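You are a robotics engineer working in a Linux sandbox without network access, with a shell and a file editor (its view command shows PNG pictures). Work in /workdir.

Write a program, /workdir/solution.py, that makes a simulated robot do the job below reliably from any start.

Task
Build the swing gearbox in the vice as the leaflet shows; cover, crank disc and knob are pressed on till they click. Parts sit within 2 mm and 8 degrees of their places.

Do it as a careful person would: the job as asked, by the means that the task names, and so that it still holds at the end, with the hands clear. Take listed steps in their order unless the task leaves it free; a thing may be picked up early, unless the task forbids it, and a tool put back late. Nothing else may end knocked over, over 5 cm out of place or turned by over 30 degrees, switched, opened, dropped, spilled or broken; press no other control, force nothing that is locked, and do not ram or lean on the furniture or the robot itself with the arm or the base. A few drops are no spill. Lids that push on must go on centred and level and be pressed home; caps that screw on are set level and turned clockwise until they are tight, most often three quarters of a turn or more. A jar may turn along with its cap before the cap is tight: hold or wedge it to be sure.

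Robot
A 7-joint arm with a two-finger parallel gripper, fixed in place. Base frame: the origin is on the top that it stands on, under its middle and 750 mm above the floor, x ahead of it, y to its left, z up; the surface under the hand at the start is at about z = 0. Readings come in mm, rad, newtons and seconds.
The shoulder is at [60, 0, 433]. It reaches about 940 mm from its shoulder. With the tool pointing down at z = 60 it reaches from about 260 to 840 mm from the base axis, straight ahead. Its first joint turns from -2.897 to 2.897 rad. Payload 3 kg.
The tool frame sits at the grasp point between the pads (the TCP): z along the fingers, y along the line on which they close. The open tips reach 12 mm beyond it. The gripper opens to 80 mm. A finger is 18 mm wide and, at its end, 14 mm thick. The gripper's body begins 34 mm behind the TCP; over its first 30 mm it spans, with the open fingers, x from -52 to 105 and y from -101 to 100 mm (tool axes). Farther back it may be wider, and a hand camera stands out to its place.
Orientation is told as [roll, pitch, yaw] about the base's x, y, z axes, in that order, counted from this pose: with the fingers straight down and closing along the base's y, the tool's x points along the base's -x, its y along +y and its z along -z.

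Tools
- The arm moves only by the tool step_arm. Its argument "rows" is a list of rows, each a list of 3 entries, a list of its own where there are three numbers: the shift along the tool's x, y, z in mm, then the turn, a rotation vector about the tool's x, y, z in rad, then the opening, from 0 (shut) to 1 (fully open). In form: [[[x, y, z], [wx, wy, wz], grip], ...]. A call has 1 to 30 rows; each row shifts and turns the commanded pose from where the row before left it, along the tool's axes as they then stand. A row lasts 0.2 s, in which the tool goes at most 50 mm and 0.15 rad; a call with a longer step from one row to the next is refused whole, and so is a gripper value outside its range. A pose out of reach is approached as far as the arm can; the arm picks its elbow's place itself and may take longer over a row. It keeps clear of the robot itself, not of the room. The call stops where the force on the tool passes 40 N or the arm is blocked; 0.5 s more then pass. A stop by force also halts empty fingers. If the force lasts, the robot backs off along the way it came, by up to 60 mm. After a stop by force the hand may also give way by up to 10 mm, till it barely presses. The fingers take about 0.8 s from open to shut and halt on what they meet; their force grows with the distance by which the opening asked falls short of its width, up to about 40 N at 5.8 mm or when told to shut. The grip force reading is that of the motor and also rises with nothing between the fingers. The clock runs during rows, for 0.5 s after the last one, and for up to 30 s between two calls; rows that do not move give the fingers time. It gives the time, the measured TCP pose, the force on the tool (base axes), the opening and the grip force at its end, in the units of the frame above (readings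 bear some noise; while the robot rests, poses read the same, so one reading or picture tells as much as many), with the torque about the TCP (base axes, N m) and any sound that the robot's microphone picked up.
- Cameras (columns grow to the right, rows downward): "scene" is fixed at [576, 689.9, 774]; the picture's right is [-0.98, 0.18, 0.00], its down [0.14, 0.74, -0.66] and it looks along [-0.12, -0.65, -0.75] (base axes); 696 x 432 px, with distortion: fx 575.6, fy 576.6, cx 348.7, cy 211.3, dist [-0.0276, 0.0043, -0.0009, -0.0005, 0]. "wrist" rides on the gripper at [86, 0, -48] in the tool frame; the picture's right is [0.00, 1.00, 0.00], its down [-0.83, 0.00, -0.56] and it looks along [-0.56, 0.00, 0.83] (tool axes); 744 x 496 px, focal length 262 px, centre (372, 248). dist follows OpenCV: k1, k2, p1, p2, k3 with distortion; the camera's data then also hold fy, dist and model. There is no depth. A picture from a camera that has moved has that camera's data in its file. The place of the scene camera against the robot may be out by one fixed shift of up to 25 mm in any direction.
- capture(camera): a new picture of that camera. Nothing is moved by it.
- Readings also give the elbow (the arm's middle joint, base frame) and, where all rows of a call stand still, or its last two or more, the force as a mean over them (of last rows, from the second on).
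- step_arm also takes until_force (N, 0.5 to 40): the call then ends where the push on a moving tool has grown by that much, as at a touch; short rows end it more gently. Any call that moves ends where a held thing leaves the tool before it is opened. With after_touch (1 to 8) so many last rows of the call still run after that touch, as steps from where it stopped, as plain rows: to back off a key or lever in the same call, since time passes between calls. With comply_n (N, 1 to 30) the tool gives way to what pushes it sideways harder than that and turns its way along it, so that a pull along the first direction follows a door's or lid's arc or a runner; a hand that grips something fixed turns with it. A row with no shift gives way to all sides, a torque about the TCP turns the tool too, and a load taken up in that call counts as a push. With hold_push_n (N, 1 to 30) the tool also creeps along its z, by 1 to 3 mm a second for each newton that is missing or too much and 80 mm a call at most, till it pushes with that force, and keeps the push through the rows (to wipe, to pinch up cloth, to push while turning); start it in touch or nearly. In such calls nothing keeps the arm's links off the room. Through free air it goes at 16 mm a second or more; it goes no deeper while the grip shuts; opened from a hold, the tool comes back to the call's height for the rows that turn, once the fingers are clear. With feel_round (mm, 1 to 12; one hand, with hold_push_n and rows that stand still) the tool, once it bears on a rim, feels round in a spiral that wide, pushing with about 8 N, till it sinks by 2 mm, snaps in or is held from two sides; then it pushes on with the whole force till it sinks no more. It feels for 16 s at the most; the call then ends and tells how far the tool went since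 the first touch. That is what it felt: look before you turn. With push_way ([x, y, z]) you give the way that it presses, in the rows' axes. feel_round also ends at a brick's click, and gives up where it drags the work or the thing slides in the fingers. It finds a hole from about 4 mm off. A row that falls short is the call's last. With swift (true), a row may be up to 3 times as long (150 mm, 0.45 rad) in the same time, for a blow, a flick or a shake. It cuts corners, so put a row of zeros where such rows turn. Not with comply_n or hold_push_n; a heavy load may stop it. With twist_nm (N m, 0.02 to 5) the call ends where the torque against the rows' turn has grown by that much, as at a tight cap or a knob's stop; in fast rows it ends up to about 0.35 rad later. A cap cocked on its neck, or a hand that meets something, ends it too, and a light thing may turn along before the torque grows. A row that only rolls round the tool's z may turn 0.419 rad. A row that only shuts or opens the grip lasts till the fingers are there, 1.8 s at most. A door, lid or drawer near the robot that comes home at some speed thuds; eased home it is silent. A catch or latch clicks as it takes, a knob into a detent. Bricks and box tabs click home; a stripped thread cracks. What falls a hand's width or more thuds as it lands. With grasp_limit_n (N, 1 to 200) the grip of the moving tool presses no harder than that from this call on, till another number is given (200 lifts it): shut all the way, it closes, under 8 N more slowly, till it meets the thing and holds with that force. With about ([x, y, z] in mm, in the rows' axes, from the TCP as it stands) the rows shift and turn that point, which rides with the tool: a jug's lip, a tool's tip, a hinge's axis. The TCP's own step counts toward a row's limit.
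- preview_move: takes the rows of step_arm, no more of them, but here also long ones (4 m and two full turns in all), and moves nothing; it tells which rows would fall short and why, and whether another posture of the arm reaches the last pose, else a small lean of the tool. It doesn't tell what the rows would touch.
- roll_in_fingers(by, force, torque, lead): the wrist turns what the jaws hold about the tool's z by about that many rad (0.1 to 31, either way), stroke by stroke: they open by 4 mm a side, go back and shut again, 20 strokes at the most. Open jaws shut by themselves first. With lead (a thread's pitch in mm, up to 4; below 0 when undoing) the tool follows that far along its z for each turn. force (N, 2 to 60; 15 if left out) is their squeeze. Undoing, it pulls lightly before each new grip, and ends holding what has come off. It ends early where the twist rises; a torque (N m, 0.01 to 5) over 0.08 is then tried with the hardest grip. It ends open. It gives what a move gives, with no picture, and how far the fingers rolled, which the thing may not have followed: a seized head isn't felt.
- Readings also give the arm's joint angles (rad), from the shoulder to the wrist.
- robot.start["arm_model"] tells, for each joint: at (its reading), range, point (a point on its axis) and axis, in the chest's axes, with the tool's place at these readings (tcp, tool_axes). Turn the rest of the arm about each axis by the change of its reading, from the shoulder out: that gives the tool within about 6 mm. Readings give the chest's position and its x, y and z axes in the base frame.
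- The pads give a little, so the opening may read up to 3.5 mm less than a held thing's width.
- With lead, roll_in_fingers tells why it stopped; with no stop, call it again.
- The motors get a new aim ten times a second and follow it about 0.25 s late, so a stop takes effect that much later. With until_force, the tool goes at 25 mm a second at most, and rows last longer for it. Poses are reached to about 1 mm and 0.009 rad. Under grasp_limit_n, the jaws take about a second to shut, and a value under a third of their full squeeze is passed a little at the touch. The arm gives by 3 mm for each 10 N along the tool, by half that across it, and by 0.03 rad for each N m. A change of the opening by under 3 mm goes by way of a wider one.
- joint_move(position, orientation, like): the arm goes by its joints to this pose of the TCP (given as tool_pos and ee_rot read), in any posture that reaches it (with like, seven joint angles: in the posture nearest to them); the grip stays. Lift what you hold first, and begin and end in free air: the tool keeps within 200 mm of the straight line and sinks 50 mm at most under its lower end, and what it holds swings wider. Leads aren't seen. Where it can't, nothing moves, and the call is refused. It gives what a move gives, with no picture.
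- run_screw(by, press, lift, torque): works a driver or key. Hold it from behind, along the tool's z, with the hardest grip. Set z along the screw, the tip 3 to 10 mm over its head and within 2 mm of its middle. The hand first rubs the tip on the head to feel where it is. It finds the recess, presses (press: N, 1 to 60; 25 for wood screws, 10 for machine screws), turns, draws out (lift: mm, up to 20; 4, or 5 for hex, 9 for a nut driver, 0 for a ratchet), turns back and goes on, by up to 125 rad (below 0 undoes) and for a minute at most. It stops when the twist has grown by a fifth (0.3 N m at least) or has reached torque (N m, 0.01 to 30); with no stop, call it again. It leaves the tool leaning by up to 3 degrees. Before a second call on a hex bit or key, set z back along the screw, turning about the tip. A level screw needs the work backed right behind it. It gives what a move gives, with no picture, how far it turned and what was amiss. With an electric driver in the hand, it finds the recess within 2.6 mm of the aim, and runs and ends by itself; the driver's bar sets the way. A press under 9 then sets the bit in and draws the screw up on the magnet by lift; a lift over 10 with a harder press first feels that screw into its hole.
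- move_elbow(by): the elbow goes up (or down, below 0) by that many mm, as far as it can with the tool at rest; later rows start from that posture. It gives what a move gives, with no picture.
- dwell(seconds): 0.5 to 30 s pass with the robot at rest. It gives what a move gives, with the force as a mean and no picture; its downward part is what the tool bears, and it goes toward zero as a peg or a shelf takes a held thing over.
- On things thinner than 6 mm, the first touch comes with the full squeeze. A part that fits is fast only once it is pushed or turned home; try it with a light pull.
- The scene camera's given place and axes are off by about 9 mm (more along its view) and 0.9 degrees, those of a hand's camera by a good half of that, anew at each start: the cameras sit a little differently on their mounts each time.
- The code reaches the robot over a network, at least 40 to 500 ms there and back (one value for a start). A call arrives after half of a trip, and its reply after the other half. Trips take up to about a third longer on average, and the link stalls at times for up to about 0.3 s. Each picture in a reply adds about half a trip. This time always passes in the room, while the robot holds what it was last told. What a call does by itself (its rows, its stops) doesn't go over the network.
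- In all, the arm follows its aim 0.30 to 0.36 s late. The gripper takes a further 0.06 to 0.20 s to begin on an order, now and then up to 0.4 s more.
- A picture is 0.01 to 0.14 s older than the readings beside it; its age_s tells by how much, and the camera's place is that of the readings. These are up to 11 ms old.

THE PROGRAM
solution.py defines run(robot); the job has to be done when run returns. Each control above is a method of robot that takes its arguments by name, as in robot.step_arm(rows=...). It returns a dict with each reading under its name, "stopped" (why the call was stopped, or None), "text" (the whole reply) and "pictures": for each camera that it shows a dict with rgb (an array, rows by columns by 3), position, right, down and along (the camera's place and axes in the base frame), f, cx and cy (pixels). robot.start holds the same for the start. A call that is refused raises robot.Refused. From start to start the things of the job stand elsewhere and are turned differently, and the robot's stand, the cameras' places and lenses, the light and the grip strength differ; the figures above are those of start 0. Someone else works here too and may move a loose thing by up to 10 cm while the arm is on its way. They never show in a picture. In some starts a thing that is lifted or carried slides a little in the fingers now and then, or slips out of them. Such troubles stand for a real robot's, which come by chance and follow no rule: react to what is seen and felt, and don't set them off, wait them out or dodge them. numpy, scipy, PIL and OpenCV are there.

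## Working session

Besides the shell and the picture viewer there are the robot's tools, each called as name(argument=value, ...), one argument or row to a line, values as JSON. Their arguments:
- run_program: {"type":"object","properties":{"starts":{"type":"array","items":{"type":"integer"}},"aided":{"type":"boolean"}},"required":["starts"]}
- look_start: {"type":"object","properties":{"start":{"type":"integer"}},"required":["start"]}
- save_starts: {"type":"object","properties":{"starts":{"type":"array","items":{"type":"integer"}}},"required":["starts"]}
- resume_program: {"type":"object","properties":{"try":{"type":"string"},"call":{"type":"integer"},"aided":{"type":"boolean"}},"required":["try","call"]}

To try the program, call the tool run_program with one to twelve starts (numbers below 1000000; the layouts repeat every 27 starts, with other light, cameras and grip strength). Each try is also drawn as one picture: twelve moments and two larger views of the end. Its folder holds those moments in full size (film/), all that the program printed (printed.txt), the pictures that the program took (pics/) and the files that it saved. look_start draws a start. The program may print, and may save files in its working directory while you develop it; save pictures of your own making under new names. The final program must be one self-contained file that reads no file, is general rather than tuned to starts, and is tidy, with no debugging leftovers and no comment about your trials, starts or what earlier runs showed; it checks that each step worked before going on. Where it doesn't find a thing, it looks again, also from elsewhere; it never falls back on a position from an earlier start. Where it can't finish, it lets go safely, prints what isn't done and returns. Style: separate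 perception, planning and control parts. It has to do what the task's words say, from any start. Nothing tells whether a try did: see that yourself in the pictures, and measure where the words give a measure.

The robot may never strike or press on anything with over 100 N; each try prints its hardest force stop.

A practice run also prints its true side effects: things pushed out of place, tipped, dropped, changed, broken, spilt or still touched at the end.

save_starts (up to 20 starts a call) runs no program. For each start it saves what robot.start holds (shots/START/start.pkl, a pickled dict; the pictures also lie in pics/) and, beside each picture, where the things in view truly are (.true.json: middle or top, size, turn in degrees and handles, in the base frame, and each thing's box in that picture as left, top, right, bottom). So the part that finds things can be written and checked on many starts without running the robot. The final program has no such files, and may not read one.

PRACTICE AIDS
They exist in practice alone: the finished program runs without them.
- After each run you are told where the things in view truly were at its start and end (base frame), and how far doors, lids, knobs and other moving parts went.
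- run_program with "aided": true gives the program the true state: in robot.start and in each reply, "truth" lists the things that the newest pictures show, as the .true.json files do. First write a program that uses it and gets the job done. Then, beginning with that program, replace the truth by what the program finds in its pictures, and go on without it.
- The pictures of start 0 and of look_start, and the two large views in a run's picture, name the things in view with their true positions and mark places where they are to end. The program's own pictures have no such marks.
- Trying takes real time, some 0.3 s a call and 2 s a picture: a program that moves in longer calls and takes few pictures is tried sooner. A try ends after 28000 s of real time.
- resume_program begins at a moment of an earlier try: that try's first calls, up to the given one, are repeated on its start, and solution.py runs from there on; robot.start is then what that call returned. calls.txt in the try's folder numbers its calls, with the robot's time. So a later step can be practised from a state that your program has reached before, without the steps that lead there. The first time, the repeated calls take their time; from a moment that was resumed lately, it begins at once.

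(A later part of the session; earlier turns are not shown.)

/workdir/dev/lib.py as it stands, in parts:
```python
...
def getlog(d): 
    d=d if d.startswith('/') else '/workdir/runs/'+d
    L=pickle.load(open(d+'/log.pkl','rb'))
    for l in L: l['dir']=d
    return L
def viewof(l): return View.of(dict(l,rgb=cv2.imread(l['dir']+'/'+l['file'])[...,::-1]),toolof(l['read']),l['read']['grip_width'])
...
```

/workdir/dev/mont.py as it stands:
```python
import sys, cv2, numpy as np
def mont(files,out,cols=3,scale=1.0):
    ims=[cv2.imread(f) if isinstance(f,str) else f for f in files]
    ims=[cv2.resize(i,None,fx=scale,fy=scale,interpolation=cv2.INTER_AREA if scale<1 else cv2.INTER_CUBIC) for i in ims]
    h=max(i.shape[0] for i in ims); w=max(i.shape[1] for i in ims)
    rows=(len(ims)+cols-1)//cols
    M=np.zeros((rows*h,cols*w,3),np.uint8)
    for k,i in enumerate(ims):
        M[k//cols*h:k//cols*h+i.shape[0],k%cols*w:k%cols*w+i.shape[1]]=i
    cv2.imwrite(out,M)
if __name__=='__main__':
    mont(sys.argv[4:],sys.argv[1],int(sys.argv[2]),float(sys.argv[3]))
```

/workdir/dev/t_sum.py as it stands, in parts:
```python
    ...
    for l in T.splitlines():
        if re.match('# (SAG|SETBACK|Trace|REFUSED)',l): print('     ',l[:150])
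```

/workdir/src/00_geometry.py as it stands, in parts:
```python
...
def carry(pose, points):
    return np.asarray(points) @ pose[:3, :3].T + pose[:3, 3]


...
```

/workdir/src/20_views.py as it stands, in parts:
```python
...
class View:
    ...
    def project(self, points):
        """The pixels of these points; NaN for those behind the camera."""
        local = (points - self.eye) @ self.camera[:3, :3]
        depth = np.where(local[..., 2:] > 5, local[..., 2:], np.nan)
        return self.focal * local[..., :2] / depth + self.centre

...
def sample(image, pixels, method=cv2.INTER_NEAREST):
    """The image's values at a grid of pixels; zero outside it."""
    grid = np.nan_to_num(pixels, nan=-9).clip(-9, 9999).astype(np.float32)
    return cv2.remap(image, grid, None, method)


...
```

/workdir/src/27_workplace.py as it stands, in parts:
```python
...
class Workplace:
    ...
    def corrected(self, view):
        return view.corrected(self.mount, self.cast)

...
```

View /workdir/v/a.png

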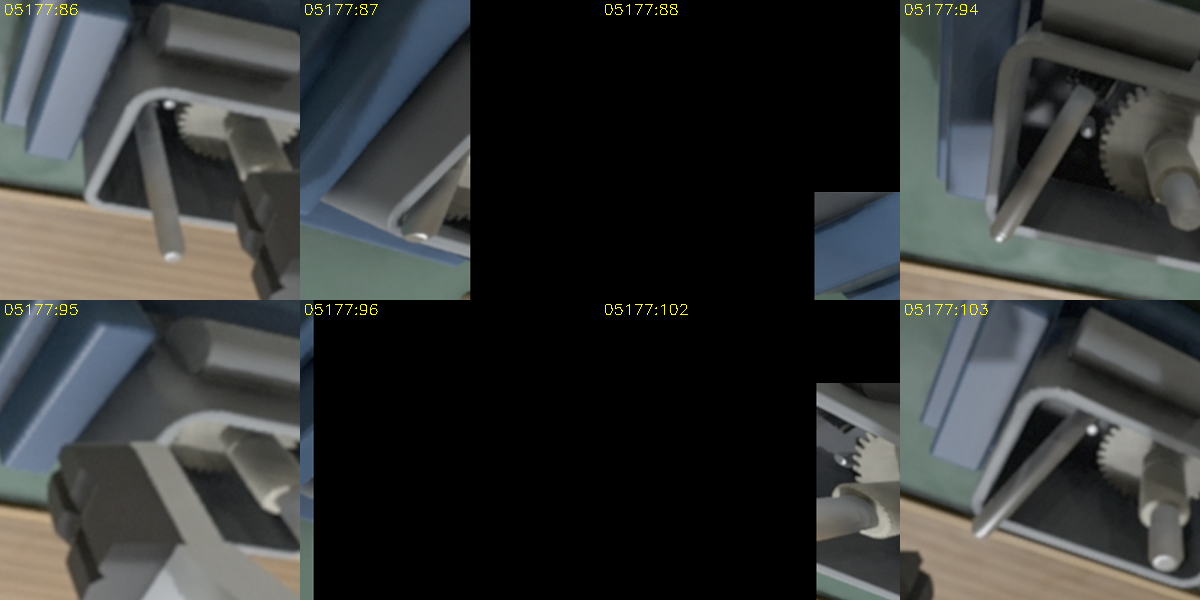

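run_program(
  starts=[136,137,138,139,140,141,142,143,144,145,146,147],
  aided=true,
)

```text
start 136: the program ran to its end; ended at 516 s after 280 calls; force stops 0; side effects: none; picture: runs/054_start136/film.png
truly, at the start (base frame, mm): thrust washer middle [385.0, 160.0, 20.0], turned 0.0 degrees; crank gear middle [579.0, 79.0, 21.0], turned 89.0 degrees; clutch shaft middle [385.0, 220.0, 42.0], turned 0.0 degrees; worm wheel middle [325.0, 235.0, 20.0], turned 0.0 degrees; clutch spring middle [385.0, 275.0, 20.0], turned 0.0 degrees; gearbox cover middle [645.0, 255.0, 21.0], turned 0.0 degrees; crank disc middle [708.0, 265.0, 19.0], turned -140.0 degrees; pull knob middle [700.0, 160.0, 19.0], turned 167.0 degrees; gearbox housing middle [508.0, 215.0, 35.0], turned 0.0 degrees; gearbox tray middle [500.0, 215.0, 11.0], turned 0.0 degrees; gearbox leaflet middle [598.0, 478.0, 133.0], turned 1.0 degrees
truly, at the end (base frame, mm): clutch shaft middle [487.0, 215.0, 60.0], turned -50.0 degrees; gearbox cover middle [500.0, 215.0, 67.0], turned 0.0 degrees; crank disc middle [512.0, 215.0, 76.0], turned 0.0 degrees; pull knob middle [487.0, 215.0, 90.0], turned 165.0 degrees; gearbox housing middle [508.0, 215.0, 35.0], turned 0.0 degrees; gearbox tray middle [500.0, 215.0, 11.0], turned 0.0 degrees; gearbox leaflet middle [598.0, 478.0, 133.0], turned 1.0 degrees
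The gearbox is built.

start 137: the program ran to its end; ended at 542 s after 290 calls; force stops 0; side effects: none; picture: runs/054_start137/film.png
truly, at the start (base frame, mm): thrust washer middle [583.0, 286.0, 20.0], turned -135.0 degrees; crank gear middle [658.0, 382.0, 27.0], turned 56.0 degrees; clutch shaft middle [626.0, 244.0, 42.0], turned -135.0 degrees; worm wheel middle [679.0, 276.0, 20.0], turned -135.0 degrees; clutch spring middle [665.0, 205.0, 20.0], turned -135.0 degrees; gearbox cover middle [467.0, 35.0, 21.0], turned -135.0 degrees; crank disc middle [332.0, 17.0, 8.0], turned 170.0 degrees; pull knob middle [562.0, 109.0, 19.0], turned -127.0 degrees; gearbox housing middle [535.0, 160.0, 35.0], turned -135.0 degrees; gearbox tray middle [541.0, 166.0, 11.0], turned -135.0 degrees
truly, at the end (base frame, mm): clutch shaft middle [550.0, 174.0, 60.0], turned -135.0 degrees; gearbox cover middle [540.0, 165.0, 67.0], turned -134.0 degrees; crank disc middle [533.0, 157.0, 76.0], turned -135.0 degrees; pull knob middle [550.0, 174.0, 90.0], turned -80.0 degrees; gearbox housing middle [535.0, 159.0, 35.0], turned -135.0 degrees; gearbox tray middle [541.0, 166.0, 11.0], turned -135.0 degrees; gearbox leaflet middle [698.0, -90.0, 133.0], turned -135.0 degrees
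The gearbox is built.

start 138: the program ran to its end; ended at 462 s after 279 calls; force stops 0; side effects: none; picture: runs/054_start138/film.png
truly, at the start (base frame, mm): thrust washer middle [548.0, 251.0, 20.0], turned -135.0 degrees; crank gear middle [733.0, 182.0, 21.0], turned -94.0 degrees; clutch shaft middle [590.0, 208.0, 42.0], turned -135.0 degrees; worm wheel middle [644.0, 240.0, 20.0], turned -135.0 degrees; clutch spring middle [629.0, 170.0, 20.0], turned -135.0 degrees; gearbox cover middle [431.0, 0.0, 21.0], turned -135.0 degrees; crank disc middle [423.0, 211.0, 8.0], turned 119.0 degrees; pull knob middle [627.0, 97.0, 11.0], turned 161.0 degrees; gearbox housing middle [500.0, 125.0, 35.0], turned -135.0 degrees; gearbox tray middle [506.0, 131.0, 11.0], turned -135.0 degrees
truly, at the end (base frame, mm): clutch shaft middle [514.0, 139.0, 60.0], turned -135.0 degrees; gearbox cover middle [505.0, 130.0, 67.0], turned -135.0 degrees; crank disc middle [497.0, 122.0, 76.0], turned -132.0 degrees; pull knob middle [514.0, 139.0, 90.0], turned -171.0 degrees; gearbox housing middle [499.0, 124.0, 35.0], turned -135.0 degrees; gearbox tray middle [506.0, 131.0, 11.0], turned -135.0 degrees; gearbox leaflet middle [699.0, -66.0, 133.0], turned -139.0 degrees
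pull knob: the fingers met something on the way to it.
The gearbox is built.

start 139: the program ran to its end; ended at 469 s after 246 calls; force stops 0; side effects: none; picture: runs/054_start139/film.png
truly, at the start (base frame, mm): thrust washer middle [385.0, 160.0, 20.0], turned 0.0 degrees; crank gear middle [620.0, 335.0, 26.0], turned 33.0 degrees; clutch shaft middle [385.0, 220.0, 42.0], turned 0.0 degrees; worm wheel middle [325.0, 235.0, 20.0], turned 0.0 degrees; clutch spring middle [385.0, 275.0, 20.0], turned 0.0 degrees; gearbox cover middle [645.0, 255.0, 21.0], turned 0.0 degrees; crank disc middle [709.0, 305.0, 21.0], turned -68.0 degrees; pull knob middle [679.0, 100.0, 11.0], turned 131.0 degrees; gearbox housing middle [508.0, 215.0, 35.0], turned 0.0 degrees; gearbox tray middle [500.0, 215.0, 11.0], turned 0.0 degrees; gearbox leaflet middle [558.0, 502.0, 133.0], turned -8.0 degrees
truly, at the end (base frame, mm): clutch shaft middle [487.0, 215.0, 60.0], turned -50.0 degrees; gearbox cover middle [500.0, 215.0, 67.0], turned 0.0 degrees; crank disc middle [511.0, 215.0, 76.0], turned 0.0 degrees; pull knob middle [487.0, 215.0, 90.0], turned 148.0 degrees; gearbox housing middle [508.0, 215.0, 35.0], turned 0.0 degrees; gearbox tray middle [500.0, 215.0, 11.0], turned 0.0 degrees; gearbox leaflet middle [558.0, 502.0, 133.0], turned -8.0 degrees; blue work shorts middle [955.0, 290.0, 29.0], its own corners (two of the hem, then the upper outer ends) [[1001.0, 255.0, 2.0], [990.0, 352.0, 1.0], [996.0, 357.0, 35.0], [1042.0, 291.0, 1.0]], the middle of its top edge [944.0, 379.0, 55.0], 24% lying open
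The gearbox is built.

start 140: the program ran to its end; ended at 541 s after 297 calls; force stops 0; side effects: none; picture: runs/054_start140/film.png
truly, at the start (base frame, mm): thrust washer middle [583.0, 286.0, 20.0], turned -135.0 degrees; crank gear middle [445.0, 238.0, 21.0], turned -170.0 degrees; clutch shaft middle [626.0, 244.0, 42.0], turned -135.0 degrees; worm wheel middle [679.0, 276.0, 20.0], turned -135.0 degrees; clutch spring middle [665.0, 205.0, 20.0], turned -135.0 degrees; gearbox cover middle [467.0, 35.0, 21.0], turned -135.0 degrees; crank disc middle [667.0, 100.0, 6.0], turned 50.0 degrees; pull knob middle [533.0, 332.0, 11.0], turned -47.0 degrees; gearbox housing middle [535.0, 160.0, 35.0], turned -135.0 degrees; gearbox tray middle [541.0, 166.0, 11.0], turned -135.0 degrees
truly, at the end (base frame, mm): gearbox cover middle [539.0, 165.0, 67.0], turned -135.0 degrees; crank disc middle [532.0, 157.0, 76.0], turned -135.0 degrees; pull knob middle [549.0, 174.0, 90.0], turned -62.0 degrees; gearbox housing middle [534.0, 159.0, 35.0], turned -135.0 degrees; gearbox tray middle [541.0, 166.0, 11.0], turned -135.0 degrees; gearbox leaflet middle [723.0, -85.0, 133.0], turned -134.0 degrees
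crank disc: stopped in row 3: the held thing left the tool.
The gearbox is built.

start 141: the program ran to its end; ended at 406 s after 250 calls; force stops 0; side effects: none; picture: runs/054_start141/film.png
truly, at the start (base frame, mm): thrust washer middle [335.0, 210.0, 20.0], turned 0.0 degrees; crank gear middle [283.0, 346.0, 31.0], turned -36.0 degrees; clutch shaft middle [335.0, 270.0, 42.0], turned 0.0 degrees; worm wheel middle [275.0, 285.0, 20.0], turned 0.0 degrees; clutch spring middle [335.0, 325.0, 20.0], turned 0.0 degrees; gearbox cover middle [595.0, 305.0, 21.0], turned 0.0 degrees; crank disc middle [720.0, 193.0, 8.0], turned -112.0 degrees; pull knob middle [536.0, 414.0, 11.0], turned -45.0 degrees
truly, at the end (base frame, mm): clutch shaft middle [437.0, 264.0, 60.0], turned -10.0 degrees; gearbox cover middle [450.0, 265.0, 67.0], turned 0.0 degrees; crank disc middle [461.0, 264.0, 76.0], turned -1.0 degrees; pull knob middle [437.0, 264.0, 90.0], turned -68.0 degrees; gearbox housing middle [458.0, 265.0, 35.0], turned 0.0 degrees; gearbox tray middle [450.0, 265.0, 11.0], turned 0.0 degrees; gearbox leaflet middle [385.0, 565.0, 133.0], turned -5.0 degrees
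The gearbox is built.

start 142: the program ran to its end; ended at 472 s after 265 calls; force stops 0; side effects: none; picture: runs/054_start142/film.png
truly, at the start (base frame, mm): thrust washer middle [385.0, 160.0, 20.0], turned 0.0 degrees; crank gear middle [251.0, 107.0, 21.0], turned 140.0 degrees; clutch shaft middle [385.0, 220.0, 42.0], turned 0.0 degrees; worm wheel middle [325.0, 235.0, 20.0], turned 0.0 degrees; clutch spring middle [385.0, 275.0, 20.0], turned 0.0 degrees; gearbox cover middle [645.0, 255.0, 21.0], turned 0.0 degrees; crank disc middle [772.0, 181.0, 8.0], turned -84.0 degrees; pull knob middle [493.0, 374.0, 11.0], turned 54.0 degrees; gearbox housing middle [508.0, 215.0, 35.0], turned 0.0 degrees; gearbox tray middle [500.0, 215.0, 11.0], turned 0.0 degrees
truly, at the end (base frame, mm): clutch shaft middle [487.0, 215.0, 60.0], turned -49.0 degrees; gearbox cover middle [500.0, 215.0, 67.0], turned 0.0 degrees; crank disc middle [511.0, 215.0, 76.0], turned 0.0 degrees; pull knob middle [487.0, 215.0, 90.0], turned 14.0 degrees; gearbox housing middle [508.0, 215.0, 35.0], turned 0.0 degrees; gearbox tray middle [500.0, 215.0, 11.0], turned 0.0 degrees; gearbox leaflet middle [505.0, 517.0, 133.0], turned -3.0 degrees
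The gearbox is built.

start 143: the program ran to its end; ended at 690 s after 323 calls; force stops 0; side effects: none; picture: runs/054_start143/film.png
truly, at the start (base frame, mm): thrust washer middle [565.0, -210.0, 20.0], turned -180.0 degrees; crank gear middle [516.0, -393.0, 21.0], turned 81.0 degrees; clutch shaft middle [565.0, -270.0, 42.0], turned -180.0 degrees; worm wheel middle [625.0, -285.0, 20.0], turned -180.0 degrees; clutch spring middle [565.0, -325.0, 20.0], turned 180.0 degrees; gearbox cover middle [305.0, -305.0, 21.0], turned 180.0 degrees; crank disc middle [387.0, -182.0, 18.0], turned -96.0 degrees; pull knob middle [354.0, -252.0, 19.0], turned 100.0 degrees; blue work shorts middle [-5.0, -340.0, 29.0], its own corners (two of the hem, then the upper outer ends) [[-51.0, -306.0, 2.0], [-40.0, -402.0, 1.0], [-46.0, -408.0, 35.0], [-92.0, -341.0, 1.0]], the middle of its top edge [6.0, -429.0, 55.0], 24% lying open; gearbox housing middle [442.0, -265.0, 35.0], turned 180.0 degrees; gearbox tray middle [450.0, -265.0, 11.0], turned 180.0 degrees; gearbox leaflet middle [418.0, -549.0, 133.0], turned -174.0 degrees
truly, at the end (base frame, mm): clutch shaft middle [462.0, -264.0, 60.0], turned 170.0 degrees; gearbox cover middle [449.0, -265.0, 67.0], turned -180.0 degrees; crank disc middle [438.0, -265.0, 76.0], turned -179.0 degrees; pull knob middle [462.0, -264.0, 90.0], turned -52.0 degrees; gearbox housing middle [441.0, -265.0, 35.0], turned -180.0 degrees; gearbox tray middle [450.0, -265.0, 11.0], turned 180.0 degrees; gearbox leaflet middle [418.0, -549.0, 133.0], turned -174.0 degrees
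The gearbox is built.

start 144: the program ran to its end; ended at 462 s after 266 calls; force stops 0; side effects: none; picture: runs/054_start144/film.png
truly, at the start (base frame, mm): thrust washer middle [583.0, 286.0, 20.0], turned -135.0 degrees; crank gear middle [739.0, 262.0, 33.0], turned 162.0 degrees; clutch shaft middle [626.0, 244.0, 42.0], turned -135.0 degrees; worm wheel middle [679.0, 276.0, 20.0], turned -135.0 degrees; clutch spring middle [665.0, 205.0, 20.0], turned -135.0 degrees; gearbox cover middle [467.0, 35.0, 21.0], turned -135.0 degrees; crank disc middle [648.0, 117.0, 13.0], turned -162.0 degrees; pull knob middle [519.0, 317.0, 11.0], turned 176.0 degrees; gearbox housing middle [535.0, 160.0, 35.0], turned -135.0 degrees; gearbox leaflet middle [681.0, -84.0, 133.0], turned -130.0 degrees; gearbox tray middle [541.0, 166.0, 11.0], turned -135.0 degrees; blue work shorts middle [272.0, -209.0, 29.0], its own corners (two of the hem, then the upper outer ends) [[216.0, -217.0, 2.0], [291.0, -278.0, 1.0], [291.0, -285.0, 35.0], [211.0, -271.0, 1.0]], the middle of its top edge [343.0, -264.0, 55.0], 24% lying open
truly, at the end (base frame, mm): clutch shaft middle [550.0, 176.0, 60.0], turned -135.0 degrees; gearbox cover middle [541.0, 166.0, 67.0], turned -135.0 degrees; crank disc middle [533.0, 158.0, 76.0], turned -134.0 degrees; pull knob middle [550.0, 176.0, 90.0], turned 160.0 degrees; gearbox housing middle [535.0, 160.0, 35.0], turned -135.0 degrees; gearbox tray middle [541.0, 166.0, 11.0], turned -135.0 degrees; gearbox leaflet middle [681.0, -84.0, 133.0], turned -130.0 degrees
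The gearbox is built.

start 145: the program ran to its end; ended at 466 s after 268 calls; force stops 0; side effects: none; picture: runs/054_start145/film.png
truly, at the start (base frame, mm): thrust washer middle [335.0, 210.0, 20.0], turned 0.0 degrees; crank gear middle [362.0, 149.0, 27.0], turned -123.0 degrees; clutch shaft middle [335.0, 270.0, 42.0], turned 0.0 degrees; worm wheel middle [275.0, 285.0, 20.0], turned 0.0 degrees; clutch spring middle [335.0, 325.0, 20.0], turned 0.0 degrees; gearbox cover middle [595.0, 305.0, 21.0], turned 0.0 degrees; crank disc middle [537.0, 387.0, 8.0], turned 0.0 degrees; pull knob middle [681.0, 285.0, 11.0], turned -90.0 degrees; gearbox housing middle [458.0, 265.0, 35.0], turned 0.0 degrees; gearbox tray middle [450.0, 265.0, 11.0], turned 0.0 degrees
truly, at the end (base frame, mm): clutch shaft middle [437.0, 265.0, 60.0], turned -10.0 degrees; gearbox cover middle [450.0, 265.0, 67.0], turned 0.0 degrees; crank disc middle [461.0, 265.0, 76.0], turned -1.0 degrees; pull knob middle [437.0, 265.0, 90.0], turned -80.0 degrees; gearbox housing middle [458.0, 265.0, 35.0], turned 0.0 degrees; gearbox tray middle [450.0, 265.0, 11.0], turned 0.0 degrees; gearbox leaflet middle [522.0, 537.0, 133.0], turned -5.0 degrees
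The gearbox is built.

start 146: the program ran to its end; ended at 506 s after 317 calls; force stops 0; side effects: none; picture: runs/054_start146/film.png
truly, at the start (base frame, mm): thrust washer middle [583.0, 286.0, 20.0], turned -135.0 degrees; crank gear middle [651.0, 53.0, 21.0], turned -125.0 degrees; clutch shaft middle [626.0, 244.0, 42.0], turned -135.0 degrees; worm wheel middle [679.0, 276.0, 20.0], turned -135.0 degrees; clutch spring middle [665.0, 205.0, 20.0], turned -135.0 degrees; gearbox cover middle [467.0, 35.0, 21.0], turned -135.0 degrees; crank disc middle [430.0, 239.0, 6.0], turned 141.0 degrees; pull knob middle [369.0, 32.0, 24.0], turned 151.0 degrees; gearbox housing middle [535.0, 160.0, 35.0], turned -135.0 degrees; gearbox tray middle [541.0, 166.0, 11.0], turned -135.0 degrees
truly, at the end (base frame, mm): gearbox cover middle [540.0, 166.0, 67.0], turned -135.0 degrees; crank disc middle [533.0, 158.0, 76.0], turned -135.0 degrees; pull knob middle [549.0, 175.0, 90.0], turned -123.0 degrees; gearbox housing middle [535.0, 160.0, 35.0], turned -135.0 degrees; gearbox tray middle [541.0, 166.0, 11.0], turned -135.0 degrees; gearbox leaflet middle [754.0, -66.0, 133.0], turned -134.0 degrees
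worm wheel: stopped in row 3: the held thing left the tool.
The gearbox is built.

start 147: the program ran to its end; ended at 479 s after 260 calls; force stops 0; side effects: none; picture: runs/054_start147/film.png
truly, at the start (base frame, mm): thrust washer middle [335.0, 210.0, 20.0], turned 0.0 degrees; crank gear middle [468.0, 112.0, 21.0], turned 116.0 degrees; clutch shaft middle [335.0, 270.0, 42.0], turned 0.0 degrees; worm wheel middle [275.0, 285.0, 20.0], turned 0.0 degrees; clutch spring middle [335.0, 325.0, 20.0], turned 0.0 degrees; gearbox cover middle [595.0, 305.0, 21.0], turned 0.0 degrees; crank disc middle [570.0, 114.0, 8.0], turned 82.0 degrees; pull knob middle [485.0, 379.0, 11.0], turned 142.0 degrees; gearbox housing middle [458.0, 265.0, 35.0], turned 0.0 degrees; gearbox tray middle [450.0, 265.0, 11.0], turned 0.0 degrees
truly, at the end (base frame, mm): clutch shaft middle [437.0, 264.0, 60.0], turned -10.0 degrees; gearbox cover middle [450.0, 265.0, 67.0], turned 0.0 degrees; crank disc middle [461.0, 265.0, 76.0], turned 0.0 degrees; pull knob middle [437.0, 264.0, 90.0], turned 112.0 degrees; gearbox housing middle [458.0, 265.0, 35.0], turned 0.0 degrees; gearbox tray middle [450.0, 265.0, 11.0], turned 0.0 degrees; gearbox leaflet middle [508.0, 537.0, 133.0], turned 2.0 degrees
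worm wheel: the held thing left the tool.
The gearbox is built.
```

```bash
cd /workdir && sed -i "s/'# (SAG|SETBACK/'# (SETBACK/" dev/t_sum.py && ./py t_sum.py 054
```

```text
054_start136 n 8 xy 1.2 z 0.0..1.2 tilt 0 yaw 0 | thr 0 insp -0.8 pre 0.9 0.6 blue 0.89 snaps 3 F 4 ARM 99
054_start137 n 8 xy 1.1 z 0.0..1.2 tilt 0 yaw 1 | thr 0 insp -0.3 pre 0.3 1.4 blue 0.81 snaps 3 F 12 ARM 99
054_start138 n 8 xy 1.0 z 0.0..1.2 tilt 0 yaw 3 | thr 0 insp -0.3 pre 1.9 1.0 blue 0.89 snaps 3 F 3 ARM 99
      # SETBACK pull knob the fingers met something on the way to it
054_start139 n 8 xy 1.2 z 0.0..1.2 tilt 0 yaw 0 | thr 0 insp -0.4 pre 1.3 0.5 blue 0.88 snaps 3 F 12 ARM 99
054_start140 n 8 xy 1.0 z 0.0..1.2 tilt 0 yaw 0 | thr 0 insp -0.1 pre 1.5 0.5 blue 0.89 snaps 3 F 2 ARM 99
      # SETBACK crank disc stopped in row 3: the held thing left the tool
054_start141 n 8 xy 1.2 z 0.0..1.2 tilt 0 yaw 1 | thr 0 insp -0.6 pre 1.0 0.4 blue 0.92 snaps 3 F 2 ARM 99
054_start142 n 8 xy 0.2 z 0.0..1.2 tilt 0 yaw 0 | thr 0 insp -0.9 pre 1.7 0.4 blue 0.91 snaps 3 F 3 ARM 99
054_start143 n 8 xy 1.2 z 0.0..1.2 tilt 0 yaw 1 | thr 0 insp -1.0 pre 0.9 1.2 blue 0.81 snaps 3 F 2 ARM 99
054_start144 n 8 xy 1.0 z 0.0..1.2 tilt 0 yaw 1 | thr 0 insp -0.1 pre 1.4 1.3 blue 0.86 snaps 3 F 3 ARM 99
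054_start145 n 8 xy 0.8 z 0.0..1.2 tilt 0 yaw 1 | thr 0 insp -0.1 pre 0.5 1.4 blue 0.85 snaps 3 F 4 ARM 99
054_start146 n 8 xy 1.0 z 0.0..1.2 tilt 0 yaw 0 | thr 0 insp -0.3 pre 1.8 0.6 blue 0.88 snaps 3 F 10 ARM 99
      # SETBACK worm wheel stopped in row 3: the held thing left the tool
054_start147 n 8 xy 1.2 z 0.0..1.2 tilt 0 yaw 0 | thr 0 insp 0.1 pre 1.6 1.2 blue 0.87 snaps 3 F 5 ARM 99
      # SETBACK worm wheel the held thing left the tool
```

```bash
cd /workdir && n=$(grep -n SETBACK runs/054_start138/notes.txt | cut -d: -f1); sed -n "$((n-24)),$((n+3))p" runs/054_start138/notes.txt | grep -v cand | cut -c1-190; echo; grep -E '# (grasp|cpu|free)|grip/set_op' runs/054_start143/notes.txt | cut -c1-110; grep -h '# cpu' runs/05[34]*/notes.txt | cut -c7- | tr '\n' ' '
```

```text
# grasp pull knob True 0.00 180.00 17
223 369s fetch/approach/open_to/set_opening [-125.9  134.4   99.2] y-160 F [ 0. -0.  0.] w 29.2 q3 -0.3 
224 372s fetch/approach/go/swing_to/jump [-63.5 110.   55.5] y-88 F [-1. -0.  0.] w 29.2 q3 -0.3 
# on seat pull knob [-50.26 109.86 -78.97] -0.00 0.00
225 fetch/approach/look x049.png
# pregrasp 4.11 0.32
226 375s fetch/grip/slide [-63.9 109.7  24.8] y-88 F [-0. -0.  0.] w 28.9 q3 -0.2 stopped in row 3: the force on the tool changed by as much as was asked; the commanded pose now lies on the 
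# SETBACK pull knob the fingers met something on the way to it
227 377s clear_hand/rise/draw_out/slide [-63.1 109.8  60.2] y-88 F [ 0. -0. -0.] w 29.0 q3 -0.3 
228 379s review/resurvey/open_to/set_opening [-63.1 109.8  60.2] y-88 F [ 0.  0. -0.] w 80.0 q3 -0.3 
229 381s review/resurvey/survey/go/swing_to/jump [ 39.6  33.8 177.3] y-90 F [-1.  0. -1.] w 80.0 q3 0.0 

# grasp thrust washer True 0.00 180.00 16
22 62s fetch/grip/set_opening [-114.6  -55.2   30.3] y-100 F [ 0. -0.  0.] w 14.0 q3 0.0 
# grasp crank gear True 0.00 180.00 8
53 121s fetch/grip/set_opening [-67.1 128.2  40.3] y70 F [1. 1. 1.] w 6.6 q3 -0.3 
# grasp clutch shaft True 0.00 180.00 6
78 172s fetch/grip/set_opening [-116.6    4.6   65.7] y-20 F [-1. -0.  0.] w 4.9 q3 0.0 
# grasp worm wheel True 0.00 180.00 30
103 217s fetch/grip/set_opening [-176.3   20.    28.5] y-20 F [-0. -0.  0.] w 27.9 q3 -0.0 
# grasp clutch spring True 0.00 180.00 11.50
128 266s fetch/grip/set_opening [-116.3   59.8   28.6] y130 F [-0.  1.  0.] w 10.8 q3 -0.0 
# grasp gearbox cover True 0.00 180.00 50
152 310s fetch/grip/set_opening [143.3  40.5  28.5] y-180 F [-1. -0. -0.] w 49.5 q3 -0.2 
# grasp crank disc False 13.69 165.69 21.60
186 378s fetch/grip/set_opening [ 62.2 -82.2  24.4] y-86 F [0. 1. 0.] w 20.8 q3 0.0 
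# free spot 0.00 [   0. -220.] 45.00
# grasp crank disc True 0.00 180.00 22
211 441s fetch/grip/set_opening [  -2.3 -221.2   17. ] y84 F [0. 1. 0.] w 20.9 q3 0.0 
# grasp pull knob False 179.39 140.30 12.80
261 549s fetch/grip/set_opening [158.4 -46.4  32.7] y-135 F [1. 0. 0.] w 11.2 q3 -0.5 
# free spot 0.00 [-140. -220.] -45.00
281 598s fetch/stand_up/grip/set_opening [-159.8 -202.2   16.1] y-45 F [-0.  0. -0.] w 14.8 q3 0.0 
# free spot 0.00 [   0. -220.] 45.00
# grasp pull knob True 0.00 180.00 17
307 660s fetch/grip/set_opening [  -9.6 -229.    20. ] y160 F [-1. -1. -0.] w 15.5 q3 0.0 
# cpu 99.63
66.22 64.76 59.40 66.35 65.07 105.72 56.62 63.06 90.75 71.86 88.04 53.86 85.67 89.42 94.08 77.59 93.41 76.41 98.53 99.63 86.51 90.42 103.04 84.37 
```

run_program(
  starts=[5003,17011,28417,39925,51234,64007,77770,88123,99041,123457,234568,345679],
  aided=true,
)

```text
start 5003: the program ran to its end; ended at 566 s after 307 calls; force stops 0; side effects: none; picture: runs/055_start5003/film.png
truly, at the start (base frame, mm): thrust washer middle [565.0, -210.0, 20.0], turned -180.0 degrees; crank gear middle [516.0, -393.0, 21.0], turned 81.0 degrees; clutch shaft middle [565.0, -270.0, 42.0], turned -180.0 degrees; worm wheel middle [625.0, -285.0, 20.0], turned -180.0 degrees; clutch spring middle [565.0, -325.0, 20.0], turned 180.0 degrees; gearbox cover middle [305.0, -305.0, 21.0], turned 180.0 degrees; crank disc middle [387.0, -182.0, 18.0], turned -96.0 degrees; pull knob middle [354.0, -252.0, 19.0], turned 100.0 degrees; gearbox housing middle [442.0, -265.0, 35.0], turned 180.0 degrees; gearbox tray middle [450.0, -265.0, 11.0], turned 180.0 degrees
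truly, at the end (base frame, mm): clutch shaft middle [462.0, -265.0, 60.0], turned 170.0 degrees; gearbox cover middle [449.0, -265.0, 67.0], turned -180.0 degrees; crank disc middle [438.0, -265.0, 76.0], turned -179.0 degrees; pull knob middle [462.0, -265.0, 90.0], turned -154.0 degrees; gearbox housing middle [441.0, -265.0, 35.0], turned -180.0 degrees; gearbox tray middle [450.0, -265.0, 11.0], turned -180.0 degrees; gearbox leaflet middle [418.0, -549.0, 133.0], turned -174.0 degrees
The gearbox is built.

start 17011: the program ran to its end; ended at 610 s after 338 calls; force stops 0; side effects: none; picture: runs/055_start17011/film.png
truly, at the start (base frame, mm): thrust washer middle [385.0, 160.0, 20.0], turned 0.0 degrees; crank gear middle [579.0, 79.0, 21.0], turned 89.0 degrees; clutch shaft middle [385.0, 220.0, 42.0], turned 0.0 degrees; worm wheel middle [325.0, 235.0, 20.0], turned 0.0 degrees; clutch spring middle [385.0, 275.0, 20.0], turned 0.0 degrees; gearbox cover middle [645.0, 255.0, 21.0], turned 0.0 degrees; crank disc middle [708.0, 265.0, 19.0], turned -140.0 degrees; pull knob middle [700.0, 160.0, 19.0], turned 167.0 degrees; gearbox housing middle [508.0, 215.0, 35.0], turned 0.0 degrees; gearbox tray middle [500.0, 215.0, 11.0], turned 0.0 degrees
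truly, at the end (base frame, mm): clutch shaft middle [487.0, 214.0, 60.0], turned -51.0 degrees; gearbox cover middle [500.0, 215.0, 67.0], turned 0.0 degrees; crank disc middle [511.0, 214.0, 76.0], turned 1.0 degrees; pull knob middle [487.0, 214.0, 90.0], turned 74.0 degrees; gearbox housing middle [508.0, 215.0, 35.0], turned 0.0 degrees; gearbox tray middle [500.0, 215.0, 11.0], turned 0.0 degrees; gearbox leaflet middle [598.0, 478.0, 133.0], turned 1.0 degrees
worm wheel: the held thing left the tool.
crank disc: the held thing left the tool.
The gearbox is built.

start 28417: the program ran to its end; ended at 385 s after 247 calls; force stops 0; side effects: none; picture: runs/055_start28417/film.png
truly, at the start (base frame, mm): thrust washer middle [335.0, 210.0, 20.0], turned 0.0 degrees; crank gear middle [378.0, 198.0, 29.0], turned 1.0 degrees; clutch shaft middle [335.0, 270.0, 42.0], turned 0.0 degrees; worm wheel middle [275.0, 285.0, 20.0], turned 0.0 degrees; clutch spring middle [335.0, 325.0, 20.0], turned 0.0 degrees; gearbox cover middle [595.0, 305.0, 21.0], turned 0.0 degrees; crank disc middle [517.0, 352.0, 19.0], turned 144.0 degrees; pull knob middle [465.0, 189.0, 19.0], turned 32.0 degrees; gearbox housing middle [458.0, 265.0, 35.0], turned 0.0 degrees; gearbox tray middle [450.0, 265.0, 11.0], turned 0.0 degrees; gearbox leaflet middle [510.0, 555.0, 133.0], turned 2.0 degrees; fan head tray middle [370.0, 510.0, 645.0], turned 0.0 degrees
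truly, at the end (base frame, mm): clutch shaft middle [437.0, 265.0, 60.0], turned -11.0 degrees; gearbox cover middle [450.0, 265.0, 67.0], turned 0.0 degrees; crank disc middle [461.0, 265.0, 76.0], turned 2.0 degrees; pull knob middle [437.0, 265.0, 90.0], turned 41.0 degrees; gearbox housing middle [458.0, 265.0, 35.0], turned 0.0 degrees; gearbox tray middle [450.0, 265.0, 11.0], turned 0.0 degrees; gearbox leaflet middle [510.0, 555.0, 133.0], turned 2.0 degrees
The gearbox is built.

start 39925: the program ran to its end; ended at 389 s after 245 calls; force stops 0; side effects: none; picture: runs/055_start39925/film.png
truly, at the start (base frame, mm): thrust washer middle [335.0, 210.0, 20.0], turned 0.0 degrees; crank gear middle [443.0, 112.0, 21.0], turned -88.0 degrees; clutch shaft middle [335.0, 270.0, 42.0], turned 0.0 degrees; worm wheel middle [275.0, 285.0, 20.0], turned 0.0 degrees; clutch spring middle [335.0, 325.0, 20.0], turned 0.0 degrees; gearbox cover middle [595.0, 305.0, 21.0], turned 0.0 degrees; crank disc middle [690.0, 288.0, 8.0], turned 20.0 degrees; pull knob middle [419.0, 388.0, 11.0], turned -149.0 degrees; gearbox leaflet middle [432.0, 561.0, 133.0], turned 4.0 degrees; gearbox housing middle [458.0, 265.0, 35.0], turned 0.0 degrees; gearbox tray middle [450.0, 265.0, 11.0], turned 0.0 degrees
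truly, at the end (base frame, mm): clutch shaft middle [437.0, 265.0, 60.0], turned -10.0 degrees; gearbox cover middle [450.0, 265.0, 67.0], turned 0.0 degrees; crank disc middle [461.0, 265.0, 76.0], turned -1.0 degrees; pull knob middle [437.0, 265.0, 90.0], turned 174.0 degrees; gearbox housing middle [458.0, 265.0, 35.0], turned 0.0 degrees; gearbox tray middle [450.0, 265.0, 11.0], turned 0.0 degrees; gearbox leaflet middle [432.0, 561.0, 133.0], turned 4.0 degrees
The gearbox is built.

start 51234: the program ran to its end; ended at 415 s after 243 calls; force stops 0; side effects: none; picture: runs/055_start51234/film.png
truly, at the start (base frame, mm): thrust washer middle [513.0, 216.0, 20.0], turned -135.0 degrees; crank gear middle [556.0, 66.0, 31.0], turned -103.0 degrees; clutch shaft middle [555.0, 173.0, 42.0], turned -135.0 degrees; worm wheel middle [608.0, 205.0, 20.0], turned -135.0 degrees; clutch spring middle [594.0, 134.0, 20.0], turned -135.0 degrees; gearbox cover middle [396.0, -35.0, 21.0], turned -135.0 degrees; crank disc middle [652.0, 174.0, 16.0], turned -112.0 degrees; pull knob middle [349.0, 31.0, 19.0], turned 136.0 degrees; gearbox housing middle [465.0, 90.0, 35.0], turned -135.0 degrees; gearbox tray middle [470.0, 95.0, 11.0], turned -135.0 degrees
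truly, at the end (base frame, mm): clutch shaft middle [479.0, 104.0, 60.0], turned -145.0 degrees; gearbox cover middle [470.0, 95.0, 67.0], turned -135.0 degrees; crank disc middle [462.0, 88.0, 76.0], turned -134.0 degrees; pull knob middle [479.0, 104.0, 90.0], turned -143.0 degrees; gearbox housing middle [465.0, 89.0, 35.0], turned -135.0 degrees; gearbox tray middle [470.0, 95.0, 11.0], turned -135.0 degrees; gearbox leaflet middle [695.0, -117.0, 133.0], turned -136.0 degrees
The gearbox is built.

start 64007: the program ran to its end; ended at 676 s after 323 calls; force stops 0; side effects: none; picture: runs/055_start64007/film.png
truly, at the start (base frame, mm): thrust washer middle [335.0, 210.0, 20.0], turned 0.0 degrees; crank gear middle [476.0, 340.0, 31.0], turned 133.0 degrees; clutch shaft middle [335.0, 270.0, 42.0], turned 0.0 degrees; worm wheel middle [275.0, 285.0, 20.0], turned 0.0 degrees; clutch spring middle [335.0, 325.0, 20.0], turned 0.0 degrees; gearbox cover middle [595.0, 305.0, 21.0], turned 0.0 degrees; crank disc middle [328.0, 396.0, 8.0], turned 148.0 degrees; pull knob middle [495.0, 152.0, 11.0], turned -33.0 degrees; gearbox housing middle [458.0, 265.0, 35.0], turned 0.0 degrees; gearbox tray middle [450.0, 265.0, 11.0], turned 0.0 degrees
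truly, at the end (base frame, mm): clutch shaft middle [437.0, 265.0, 60.0], turned -9.0 degrees; gearbox cover middle [450.0, 265.0, 67.0], turned 0.0 degrees; crank disc middle [461.0, 265.0, 76.0], turned -4.0 degrees; pull knob middle [437.0, 265.0, 90.0], turned -16.0 degrees; gearbox housing middle [458.0, 265.0, 35.0], turned 0.0 degrees; gearbox tray middle [450.0, 265.0, 11.0], turned 0.0 degrees; gearbox leaflet middle [477.0, 558.0, 133.0], turned -2.0 degrees
crank gear: the held thing left the tool.
crank disc: it is no longer where it was.
The gearbox is built.

start 77770: the program ran to its end; ended at 558 s after 289 calls; force stops 0; side effects: none; picture: runs/055_start77770/film.png
truly, at the start (base frame, mm): thrust washer middle [335.0, 210.0, 20.0], turned 0.0 degrees; crank gear middle [362.0, 149.0, 27.0], turned -123.0 degrees; clutch shaft middle [335.0, 270.0, 42.0], turned 0.0 degrees; worm wheel middle [275.0, 285.0, 20.0], turned 0.0 degrees; clutch spring middle [335.0, 325.0, 20.0], turned 0.0 degrees; gearbox cover middle [595.0, 305.0, 21.0], turned 0.0 degrees; crank disc middle [537.0, 387.0, 8.0], turned 0.0 degrees; pull knob middle [681.0, 285.0, 11.0], turned -90.0 degrees; gearbox housing middle [458.0, 265.0, 35.0], turned 0.0 degrees; gearbox tray middle [450.0, 265.0, 11.0], turned 0.0 degrees
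truly, at the end (base frame, mm): gearbox cover middle [450.0, 265.0, 67.0], turned 0.0 degrees; crank disc middle [461.0, 265.0, 76.0], turned -1.0 degrees; pull knob middle [437.0, 265.0, 90.0], turned -58.0 degrees; gearbox housing middle [458.0, 265.0, 35.0], turned 0.0 degrees; gearbox tray middle [450.0, 265.0, 11.0], turned 0.0 degrees; gearbox leaflet middle [522.0, 537.0, 133.0], turned -5.0 degrees
The gearbox is built.

start 88123: the program ran to its end; ended at 389 s after 222 calls; force stops 0; side effects: none; picture: runs/055_start88123/film.png
truly, at the start (base frame, mm): thrust washer middle [385.0, -88.0, 20.0], turned -45.0 degrees; crank gear middle [490.0, 64.0, 21.0], turned 139.0 degrees; clutch shaft middle [428.0, -46.0, 42.0], turned -45.0 degrees; worm wheel middle [396.0, 7.0, 20.0], turned -45.0 degrees; clutch spring middle [467.0, -7.0, 20.0], turned -45.0 degrees; gearbox cover middle [636.0, -205.0, 21.0], turned -45.0 degrees; crank disc middle [513.0, -306.0, 8.0], turned 93.0 degrees; pull knob middle [571.0, -250.0, 19.0], turned 40.0 degrees; gearbox leaflet middle [615.0, 132.0, 133.0], turned -44.0 degrees; gearbox housing middle [511.0, -136.0, 35.0], turned -45.0 degrees; gearbox tray middle [506.0, -131.0, 11.0], turned -45.0 degrees
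truly, at the end (base frame, mm): clutch shaft middle [497.0, -122.0, 60.0], turned -107.0 degrees; gearbox cover middle [506.0, -131.0, 67.0], turned -45.0 degrees; crank disc middle [513.0, -138.0, 76.0], turned -48.0 degrees; pull knob middle [497.0, -122.0, 90.0], turned 54.0 degrees; gearbox housing middle [511.0, -136.0, 35.0], turned -45.0 degrees; gearbox tray middle [506.0, -131.0, 11.0], turned -45.0 degrees; gearbox leaflet middle [615.0, 132.0, 133.0], turned -44.0 degrees
The gearbox is built.

start 99041: the program ran to its end; ended at 566 s after 268 calls; force stops 0; side effects: none; picture: runs/055_start99041/film.png
truly, at the start (base frame, mm): thrust washer middle [583.0, 286.0, 20.0], turned -135.0 degrees; crank gear middle [445.0, 238.0, 21.0], turned -170.0 degrees; clutch shaft middle [626.0, 244.0, 42.0], turned -135.0 degrees; worm wheel middle [679.0, 276.0, 20.0], turned -135.0 degrees; clutch spring middle [665.0, 205.0, 20.0], turned -135.0 degrees; gearbox cover middle [467.0, 35.0, 21.0], turned -135.0 degrees; crank disc middle [667.0, 100.0, 6.0], turned 50.0 degrees; pull knob middle [533.0, 332.0, 11.0], turned -47.0 degrees; gearbox housing middle [535.0, 160.0, 35.0], turned -135.0 degrees; gearbox tray middle [541.0, 166.0, 11.0], turned -135.0 degrees; gearbox leaflet middle [723.0, -85.0, 133.0], turned -134.0 degrees; blue work shorts middle [272.0, -209.0, 29.0], its own corners (two of the hem, then the upper outer ends) [[216.0, -217.0, 2.0], [291.0, -278.0, 1.0], [291.0, -285.0, 35.0], [211.0, -271.0, 1.0]], the middle of its top edge [343.0, -264.0, 55.0], 24% lying open
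truly, at the end (base frame, mm): gearbox cover middle [540.0, 165.0, 67.0], turned -135.0 degrees; crank disc middle [532.0, 157.0, 76.0], turned -134.0 degrees; pull knob middle [549.0, 175.0, 90.0], turned -62.0 degrees; gearbox housing middle [534.0, 159.0, 35.0], turned -135.0 degrees; gearbox tray middle [541.0, 166.0, 11.0], turned -135.0 degrees; gearbox leaflet middle [723.0, -85.0, 133.0], turned -134.0 degrees
The gearbox is built.

start 123457: the program ran to its end; ended at 414 s after 251 calls; force stops 0; side effects: none; picture: runs/055_start123457/film.png
truly, at the start (base frame, mm): thrust washer middle [335.0, 210.0, 20.0], turned 0.0 degrees; crank gear middle [378.0, 198.0, 29.0], turned 1.0 degrees; clutch shaft middle [335.0, 270.0, 42.0], turned 0.0 degrees; worm wheel middle [275.0, 285.0, 20.0], turned 0.0 degrees; clutch spring middle [335.0, 325.0, 20.0], turned 0.0 degrees; gearbox cover middle [595.0, 305.0, 21.0], turned 0.0 degrees; crank disc middle [517.0, 352.0, 19.0], turned 144.0 degrees; pull knob middle [465.0, 189.0, 19.0], turned 32.0 degrees; gearbox housing middle [458.0, 265.0, 35.0], turned 0.0 degrees; gearbox tray middle [450.0, 265.0, 11.0], turned 0.0 degrees; gearbox leaflet middle [510.0, 555.0, 133.0], turned 2.0 degrees
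truly, at the end (base frame, mm): clutch shaft middle [437.0, 265.0, 60.0], turned -10.0 degrees; gearbox cover middle [450.0, 265.0, 67.0], turned 0.0 degrees; crank disc middle [461.0, 265.0, 76.0], turned 1.0 degrees; pull knob middle [437.0, 265.0, 90.0], turned 41.0 degrees; gearbox housing middle [458.0, 265.0, 35.0], turned 0.0 degrees; gearbox tray middle [450.0, 265.0, 11.0], turned 0.0 degrees; gearbox leaflet middle [510.0, 555.0, 133.0], turned 2.0 degrees
The gearbox is built.

start 234568: the program ran to its end; ended at 424 s after 252 calls; force stops 0; side effects: none; picture: runs/055_start234568/film.png
truly, at the start (base frame, mm): thrust washer middle [335.0, 210.0, 20.0], turned 0.0 degrees; crank gear middle [443.0, 112.0, 21.0], turned -88.0 degrees; clutch shaft middle [335.0, 270.0, 42.0], turned 0.0 degrees; worm wheel middle [275.0, 285.0, 20.0], turned 0.0 degrees; clutch spring middle [335.0, 325.0, 20.0], turned 0.0 degrees; gearbox cover middle [595.0, 305.0, 21.0], turned 0.0 degrees; crank disc middle [690.0, 288.0, 8.0], turned 20.0 degrees; pull knob middle [419.0, 388.0, 11.0], turned -149.0 degrees; gearbox housing middle [458.0, 265.0, 35.0], turned 0.0 degrees; gearbox tray middle [450.0, 265.0, 11.0], turned 0.0 degrees
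truly, at the end (base frame, mm): clutch shaft middle [437.0, 265.0, 60.0], turned -10.0 degrees; gearbox cover middle [450.0, 265.0, 67.0], turned 0.0 degrees; crank disc middle [461.0, 265.0, 76.0], turned -2.0 degrees; pull knob middle [437.0, 265.0, 90.0], turned 168.0 degrees; gearbox housing middle [458.0, 265.0, 35.0], turned 0.0 degrees; gearbox tray middle [450.0, 265.0, 11.0], turned 0.0 degrees; gearbox leaflet middle [432.0, 561.0, 133.0], turned 4.0 degrees
The gearbox is built.

start 345679: the program ran to its end; ended at 670 s after 343 calls; force stops 0; side effects: none; picture: runs/055_start345679/film.png
truly, at the start (base frame, mm): thrust washer middle [583.0, 286.0, 20.0], turned -135.0 degrees; crank gear middle [586.0, 419.0, 11.0], turned 35.0 degrees; clutch shaft middle [626.0, 244.0, 42.0], turned -135.0 degrees; worm wheel middle [679.0, 276.0, 20.0], turned -135.0 degrees; clutch spring middle [665.0, 205.0, 20.0], turned -135.0 degrees; gearbox cover middle [467.0, 35.0, 21.0], turned -135.0 degrees; crank disc middle [617.0, 109.0, 21.0], turned -22.0 degrees; pull knob middle [530.0, 236.0, 19.0], turned 67.0 degrees; gearbox housing middle [535.0, 160.0, 35.0], turned -135.0 degrees; gearbox tray middle [541.0, 166.0, 11.0], turned -135.0 degrees
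truly, at the end (base frame, mm): clutch shaft middle [549.0, 174.0, 60.0], turned -135.0 degrees; gearbox cover middle [540.0, 165.0, 67.0], turned -135.0 degrees; crank disc middle [532.0, 157.0, 76.0], turned -133.0 degrees; pull knob middle [549.0, 174.0, 90.0], turned -85.0 degrees; gearbox housing middle [534.0, 159.0, 35.0], turned -135.0 degrees; gearbox tray middle [541.0, 166.0, 11.0], turned -135.0 degrees; gearbox leaflet middle [718.0, -72.0, 133.0], turned -137.0 degrees
pull knob: the held thing left the tool.
The gearbox is built.
```

```bash
cd /workdir && ./py t_sum.py 055
```

```text
055_start123457 n 8 xy 1.2 z 0.0..1.2 tilt 0 yaw 1 | thr 0 insp -0.3 pre 1.4 0.8 blue 0.87 snaps 3 F 12 ARM 99
055_start17011 n 8 xy 1.2 z 0.0..1.2 tilt 0 yaw 1 | thr 0 insp -0.9 pre 1.1 0.8 blue 0.90 snaps 3 F 7 ARM 99
      # SETBACK worm wheel the held thing left the tool
      # SETBACK crank disc the held thing left the tool
055_start234568 n 8 xy 0.2 z 0.0..1.2 tilt 0 yaw 2 | thr 0 insp -0.1 pre 1.5 0.6 blue 0.89 snaps 3 F 3 ARM 99
055_start28417 n 8 xy 1.2 z 0.0..1.2 tilt 0 yaw 2 | thr 0 insp 0.3 pre 1.4 1.1 blue 0.89 snaps 3 F 5 ARM 99
055_start345679 n 8 xy 1.0 z 0.0..1.2 tilt 0 yaw 2 | thr 0 insp -1.4 pre 0.1 0.6 blue 0.88 snaps 3 F 2 ARM 99 thud
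      # SETBACK pull knob the held thing left the tool
055_start39925 n 8 xy 0.8 z 0.0..1.2 tilt 0 yaw 1 | thr 0 insp -0.4 pre 1.2 0.4 blue 0.88 snaps 3 F 2 ARM 99
055_start5003 n 8 xy 1.2 z 0.0..1.2 tilt 0 yaw 1 | thr 0 insp -0.1 pre 2.1 0.8 blue 0.81 snaps 3 F 2 ARM 99
055_start51234 n 8 xy 1.4 z 0.0..1.2 tilt 0 yaw 1 | thr 0 insp -0.6 pre 1.8 0.4 blue 0.84 snaps 3 F 3 ARM 99
055_start64007 n 8 xy 1.0 z 0.0..1.2 tilt 0 yaw 4 | thr 0 insp -0.1 pre -5.3 0.8 blue 0.88 snaps 3 F 3 ARM 99 thud
      # SETBACK crank gear the held thing left the tool
      # SETBACK crank disc it is no longer where it was
055_start77770 n 8 xy 1.2 z 0.0..1.2 tilt 0 yaw 1 | thr 0 insp -0.5 pre 1.4 0.8 blue 0.87 snaps 3 F 11 ARM 99
055_start88123 n 8 xy 1.5 z 0.0..1.2 tilt 0 yaw 3 | thr 0 insp -0.2 pre 1.7 1.3 blue 0.87 snaps 3 F 3 ARM 99
055_start99041 n 8 xy 1.4 z 0.0..1.2 tilt 0 yaw 1 | thr 0 insp -1.1 pre 1.8 1.4 blue 0.82 snaps 3 F 11 ARM 99
```

```bash
cd /workdir && cat > dev/t_leaf2.py <<'EOF'
from lib import *
best=[]
for d in sorted(glob.glob('/workdir/runs/05[345]*')):
    for l in getlog(d):
        s=l['state']
        if not s: continue
        eye=carry(inv(s['leaflet']),l['position']); al=np.array(l['along'])@s['leaflet'][:3,:3]
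        best.append((d,l,eye,al))
S=2.6; G=np.mgrid[-215:215:1/S,300:0:-1/S,0:1].T[0]
out=np.zeros(G.shape,np.float32); Q=np.zeros(G.shape[:2])
for d,l,eye,al in sorted(best,key=lambda b:b[2][2]+150*b[3][2])[:60]:
    s=l['state']; v=viewof(l).corrected(s['mount'],s['cast']); px=v.project(carry(s['leaflet'],G))
    q=np.nan_to_num(norm(np.gradient(px,axis=0),axis=-1))*sample(v.clear,px)
    m=q>Q*1.3; out[m]=sample(np.exp(v.image)-10,px,cv2.INTER_CUBIC)[m]; Q[m]=q[m]
cv2.imwrite('/workdir/v/a.png',(255*(out.clip(0,255)/255)**.8)[...,::-1])
EOF
ls v | head -50 | tr '\n' ' '; ls runs/003_start25/pics | head -30 | tr '\n' ' '
```

```text
a.png b.png 000_scene.json 000_scene.png 000_wrist.json 000_wrist.png 
```

```bash
cd /workdir && for d in runs/00[3-8]*; do echo $d $(ls $d | tr '\n' ' ' | cut -c1-200); done; ls pics | head
```

```text
runs/003_start25 pics
runs/004_start4 calls.txt film film.png log.pkl pics printed.txt solution.py x000_leaf.png x001_leaf.png x002_leaf.png x003_leaf.png x004_leaf.png x005_leaf.png x006_leaf.png x007_leaf.png x008_leaf.png x009_top.png
runs/005_start16 calls.txt film film.png log.pkl pics printed.txt solution.py x000_up.png x001_up.png x002_up.png x003_up.png x004_leaf.png
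runs/006_start16 calls.txt film film.png pics printed.txt solution.py
runs/007_start11 calls.txt film film.png log.pkl pics printed.txt solution.py x000_cal.png x001_cal.png x002_cal.png x003_cal.png x004_cal.png x005_disc.png x006_disc.png x007_disc.png
runs/007_start12 calls.txt film film.png log.pkl pics printed.txt solution.py x000_cal.png x001_cal.png x002_cal.png x003_cal.png x004_cal.png x005_disc.png x006_disc.png x007_gear.png x008_gear.png x009_gear.png x010
runs/007_start16 calls.txt film film.png pics printed.txt solution.py
runs/007_start25 calls.txt film film.png log.pkl pics printed.txt solution.py x000_cal.png x001_cal.png x002_cal.png x003_cal.png x004_cal.png x005_gear.png x006_gear.png x007_gear.png x008_gear.png x009_knob.png x010
runs/008_start0 calls.txt film film.png log.pkl pics printed.txt solution.py x000_shut.png
```

```bash
cd /workdir && ./py - <<'EOF'
from lib import *
ims=[cv2.resize(cv2.imread(f),None,fx=.6,fy=.6,interpolation=cv2.INTER_AREA) for f in sorted(glob.glob('/workdir/runs/004_start4/x*leaf.png'))]
mont(ims,'/workdir/v/a.png',3)
EOF
```

```text
(no output)
```

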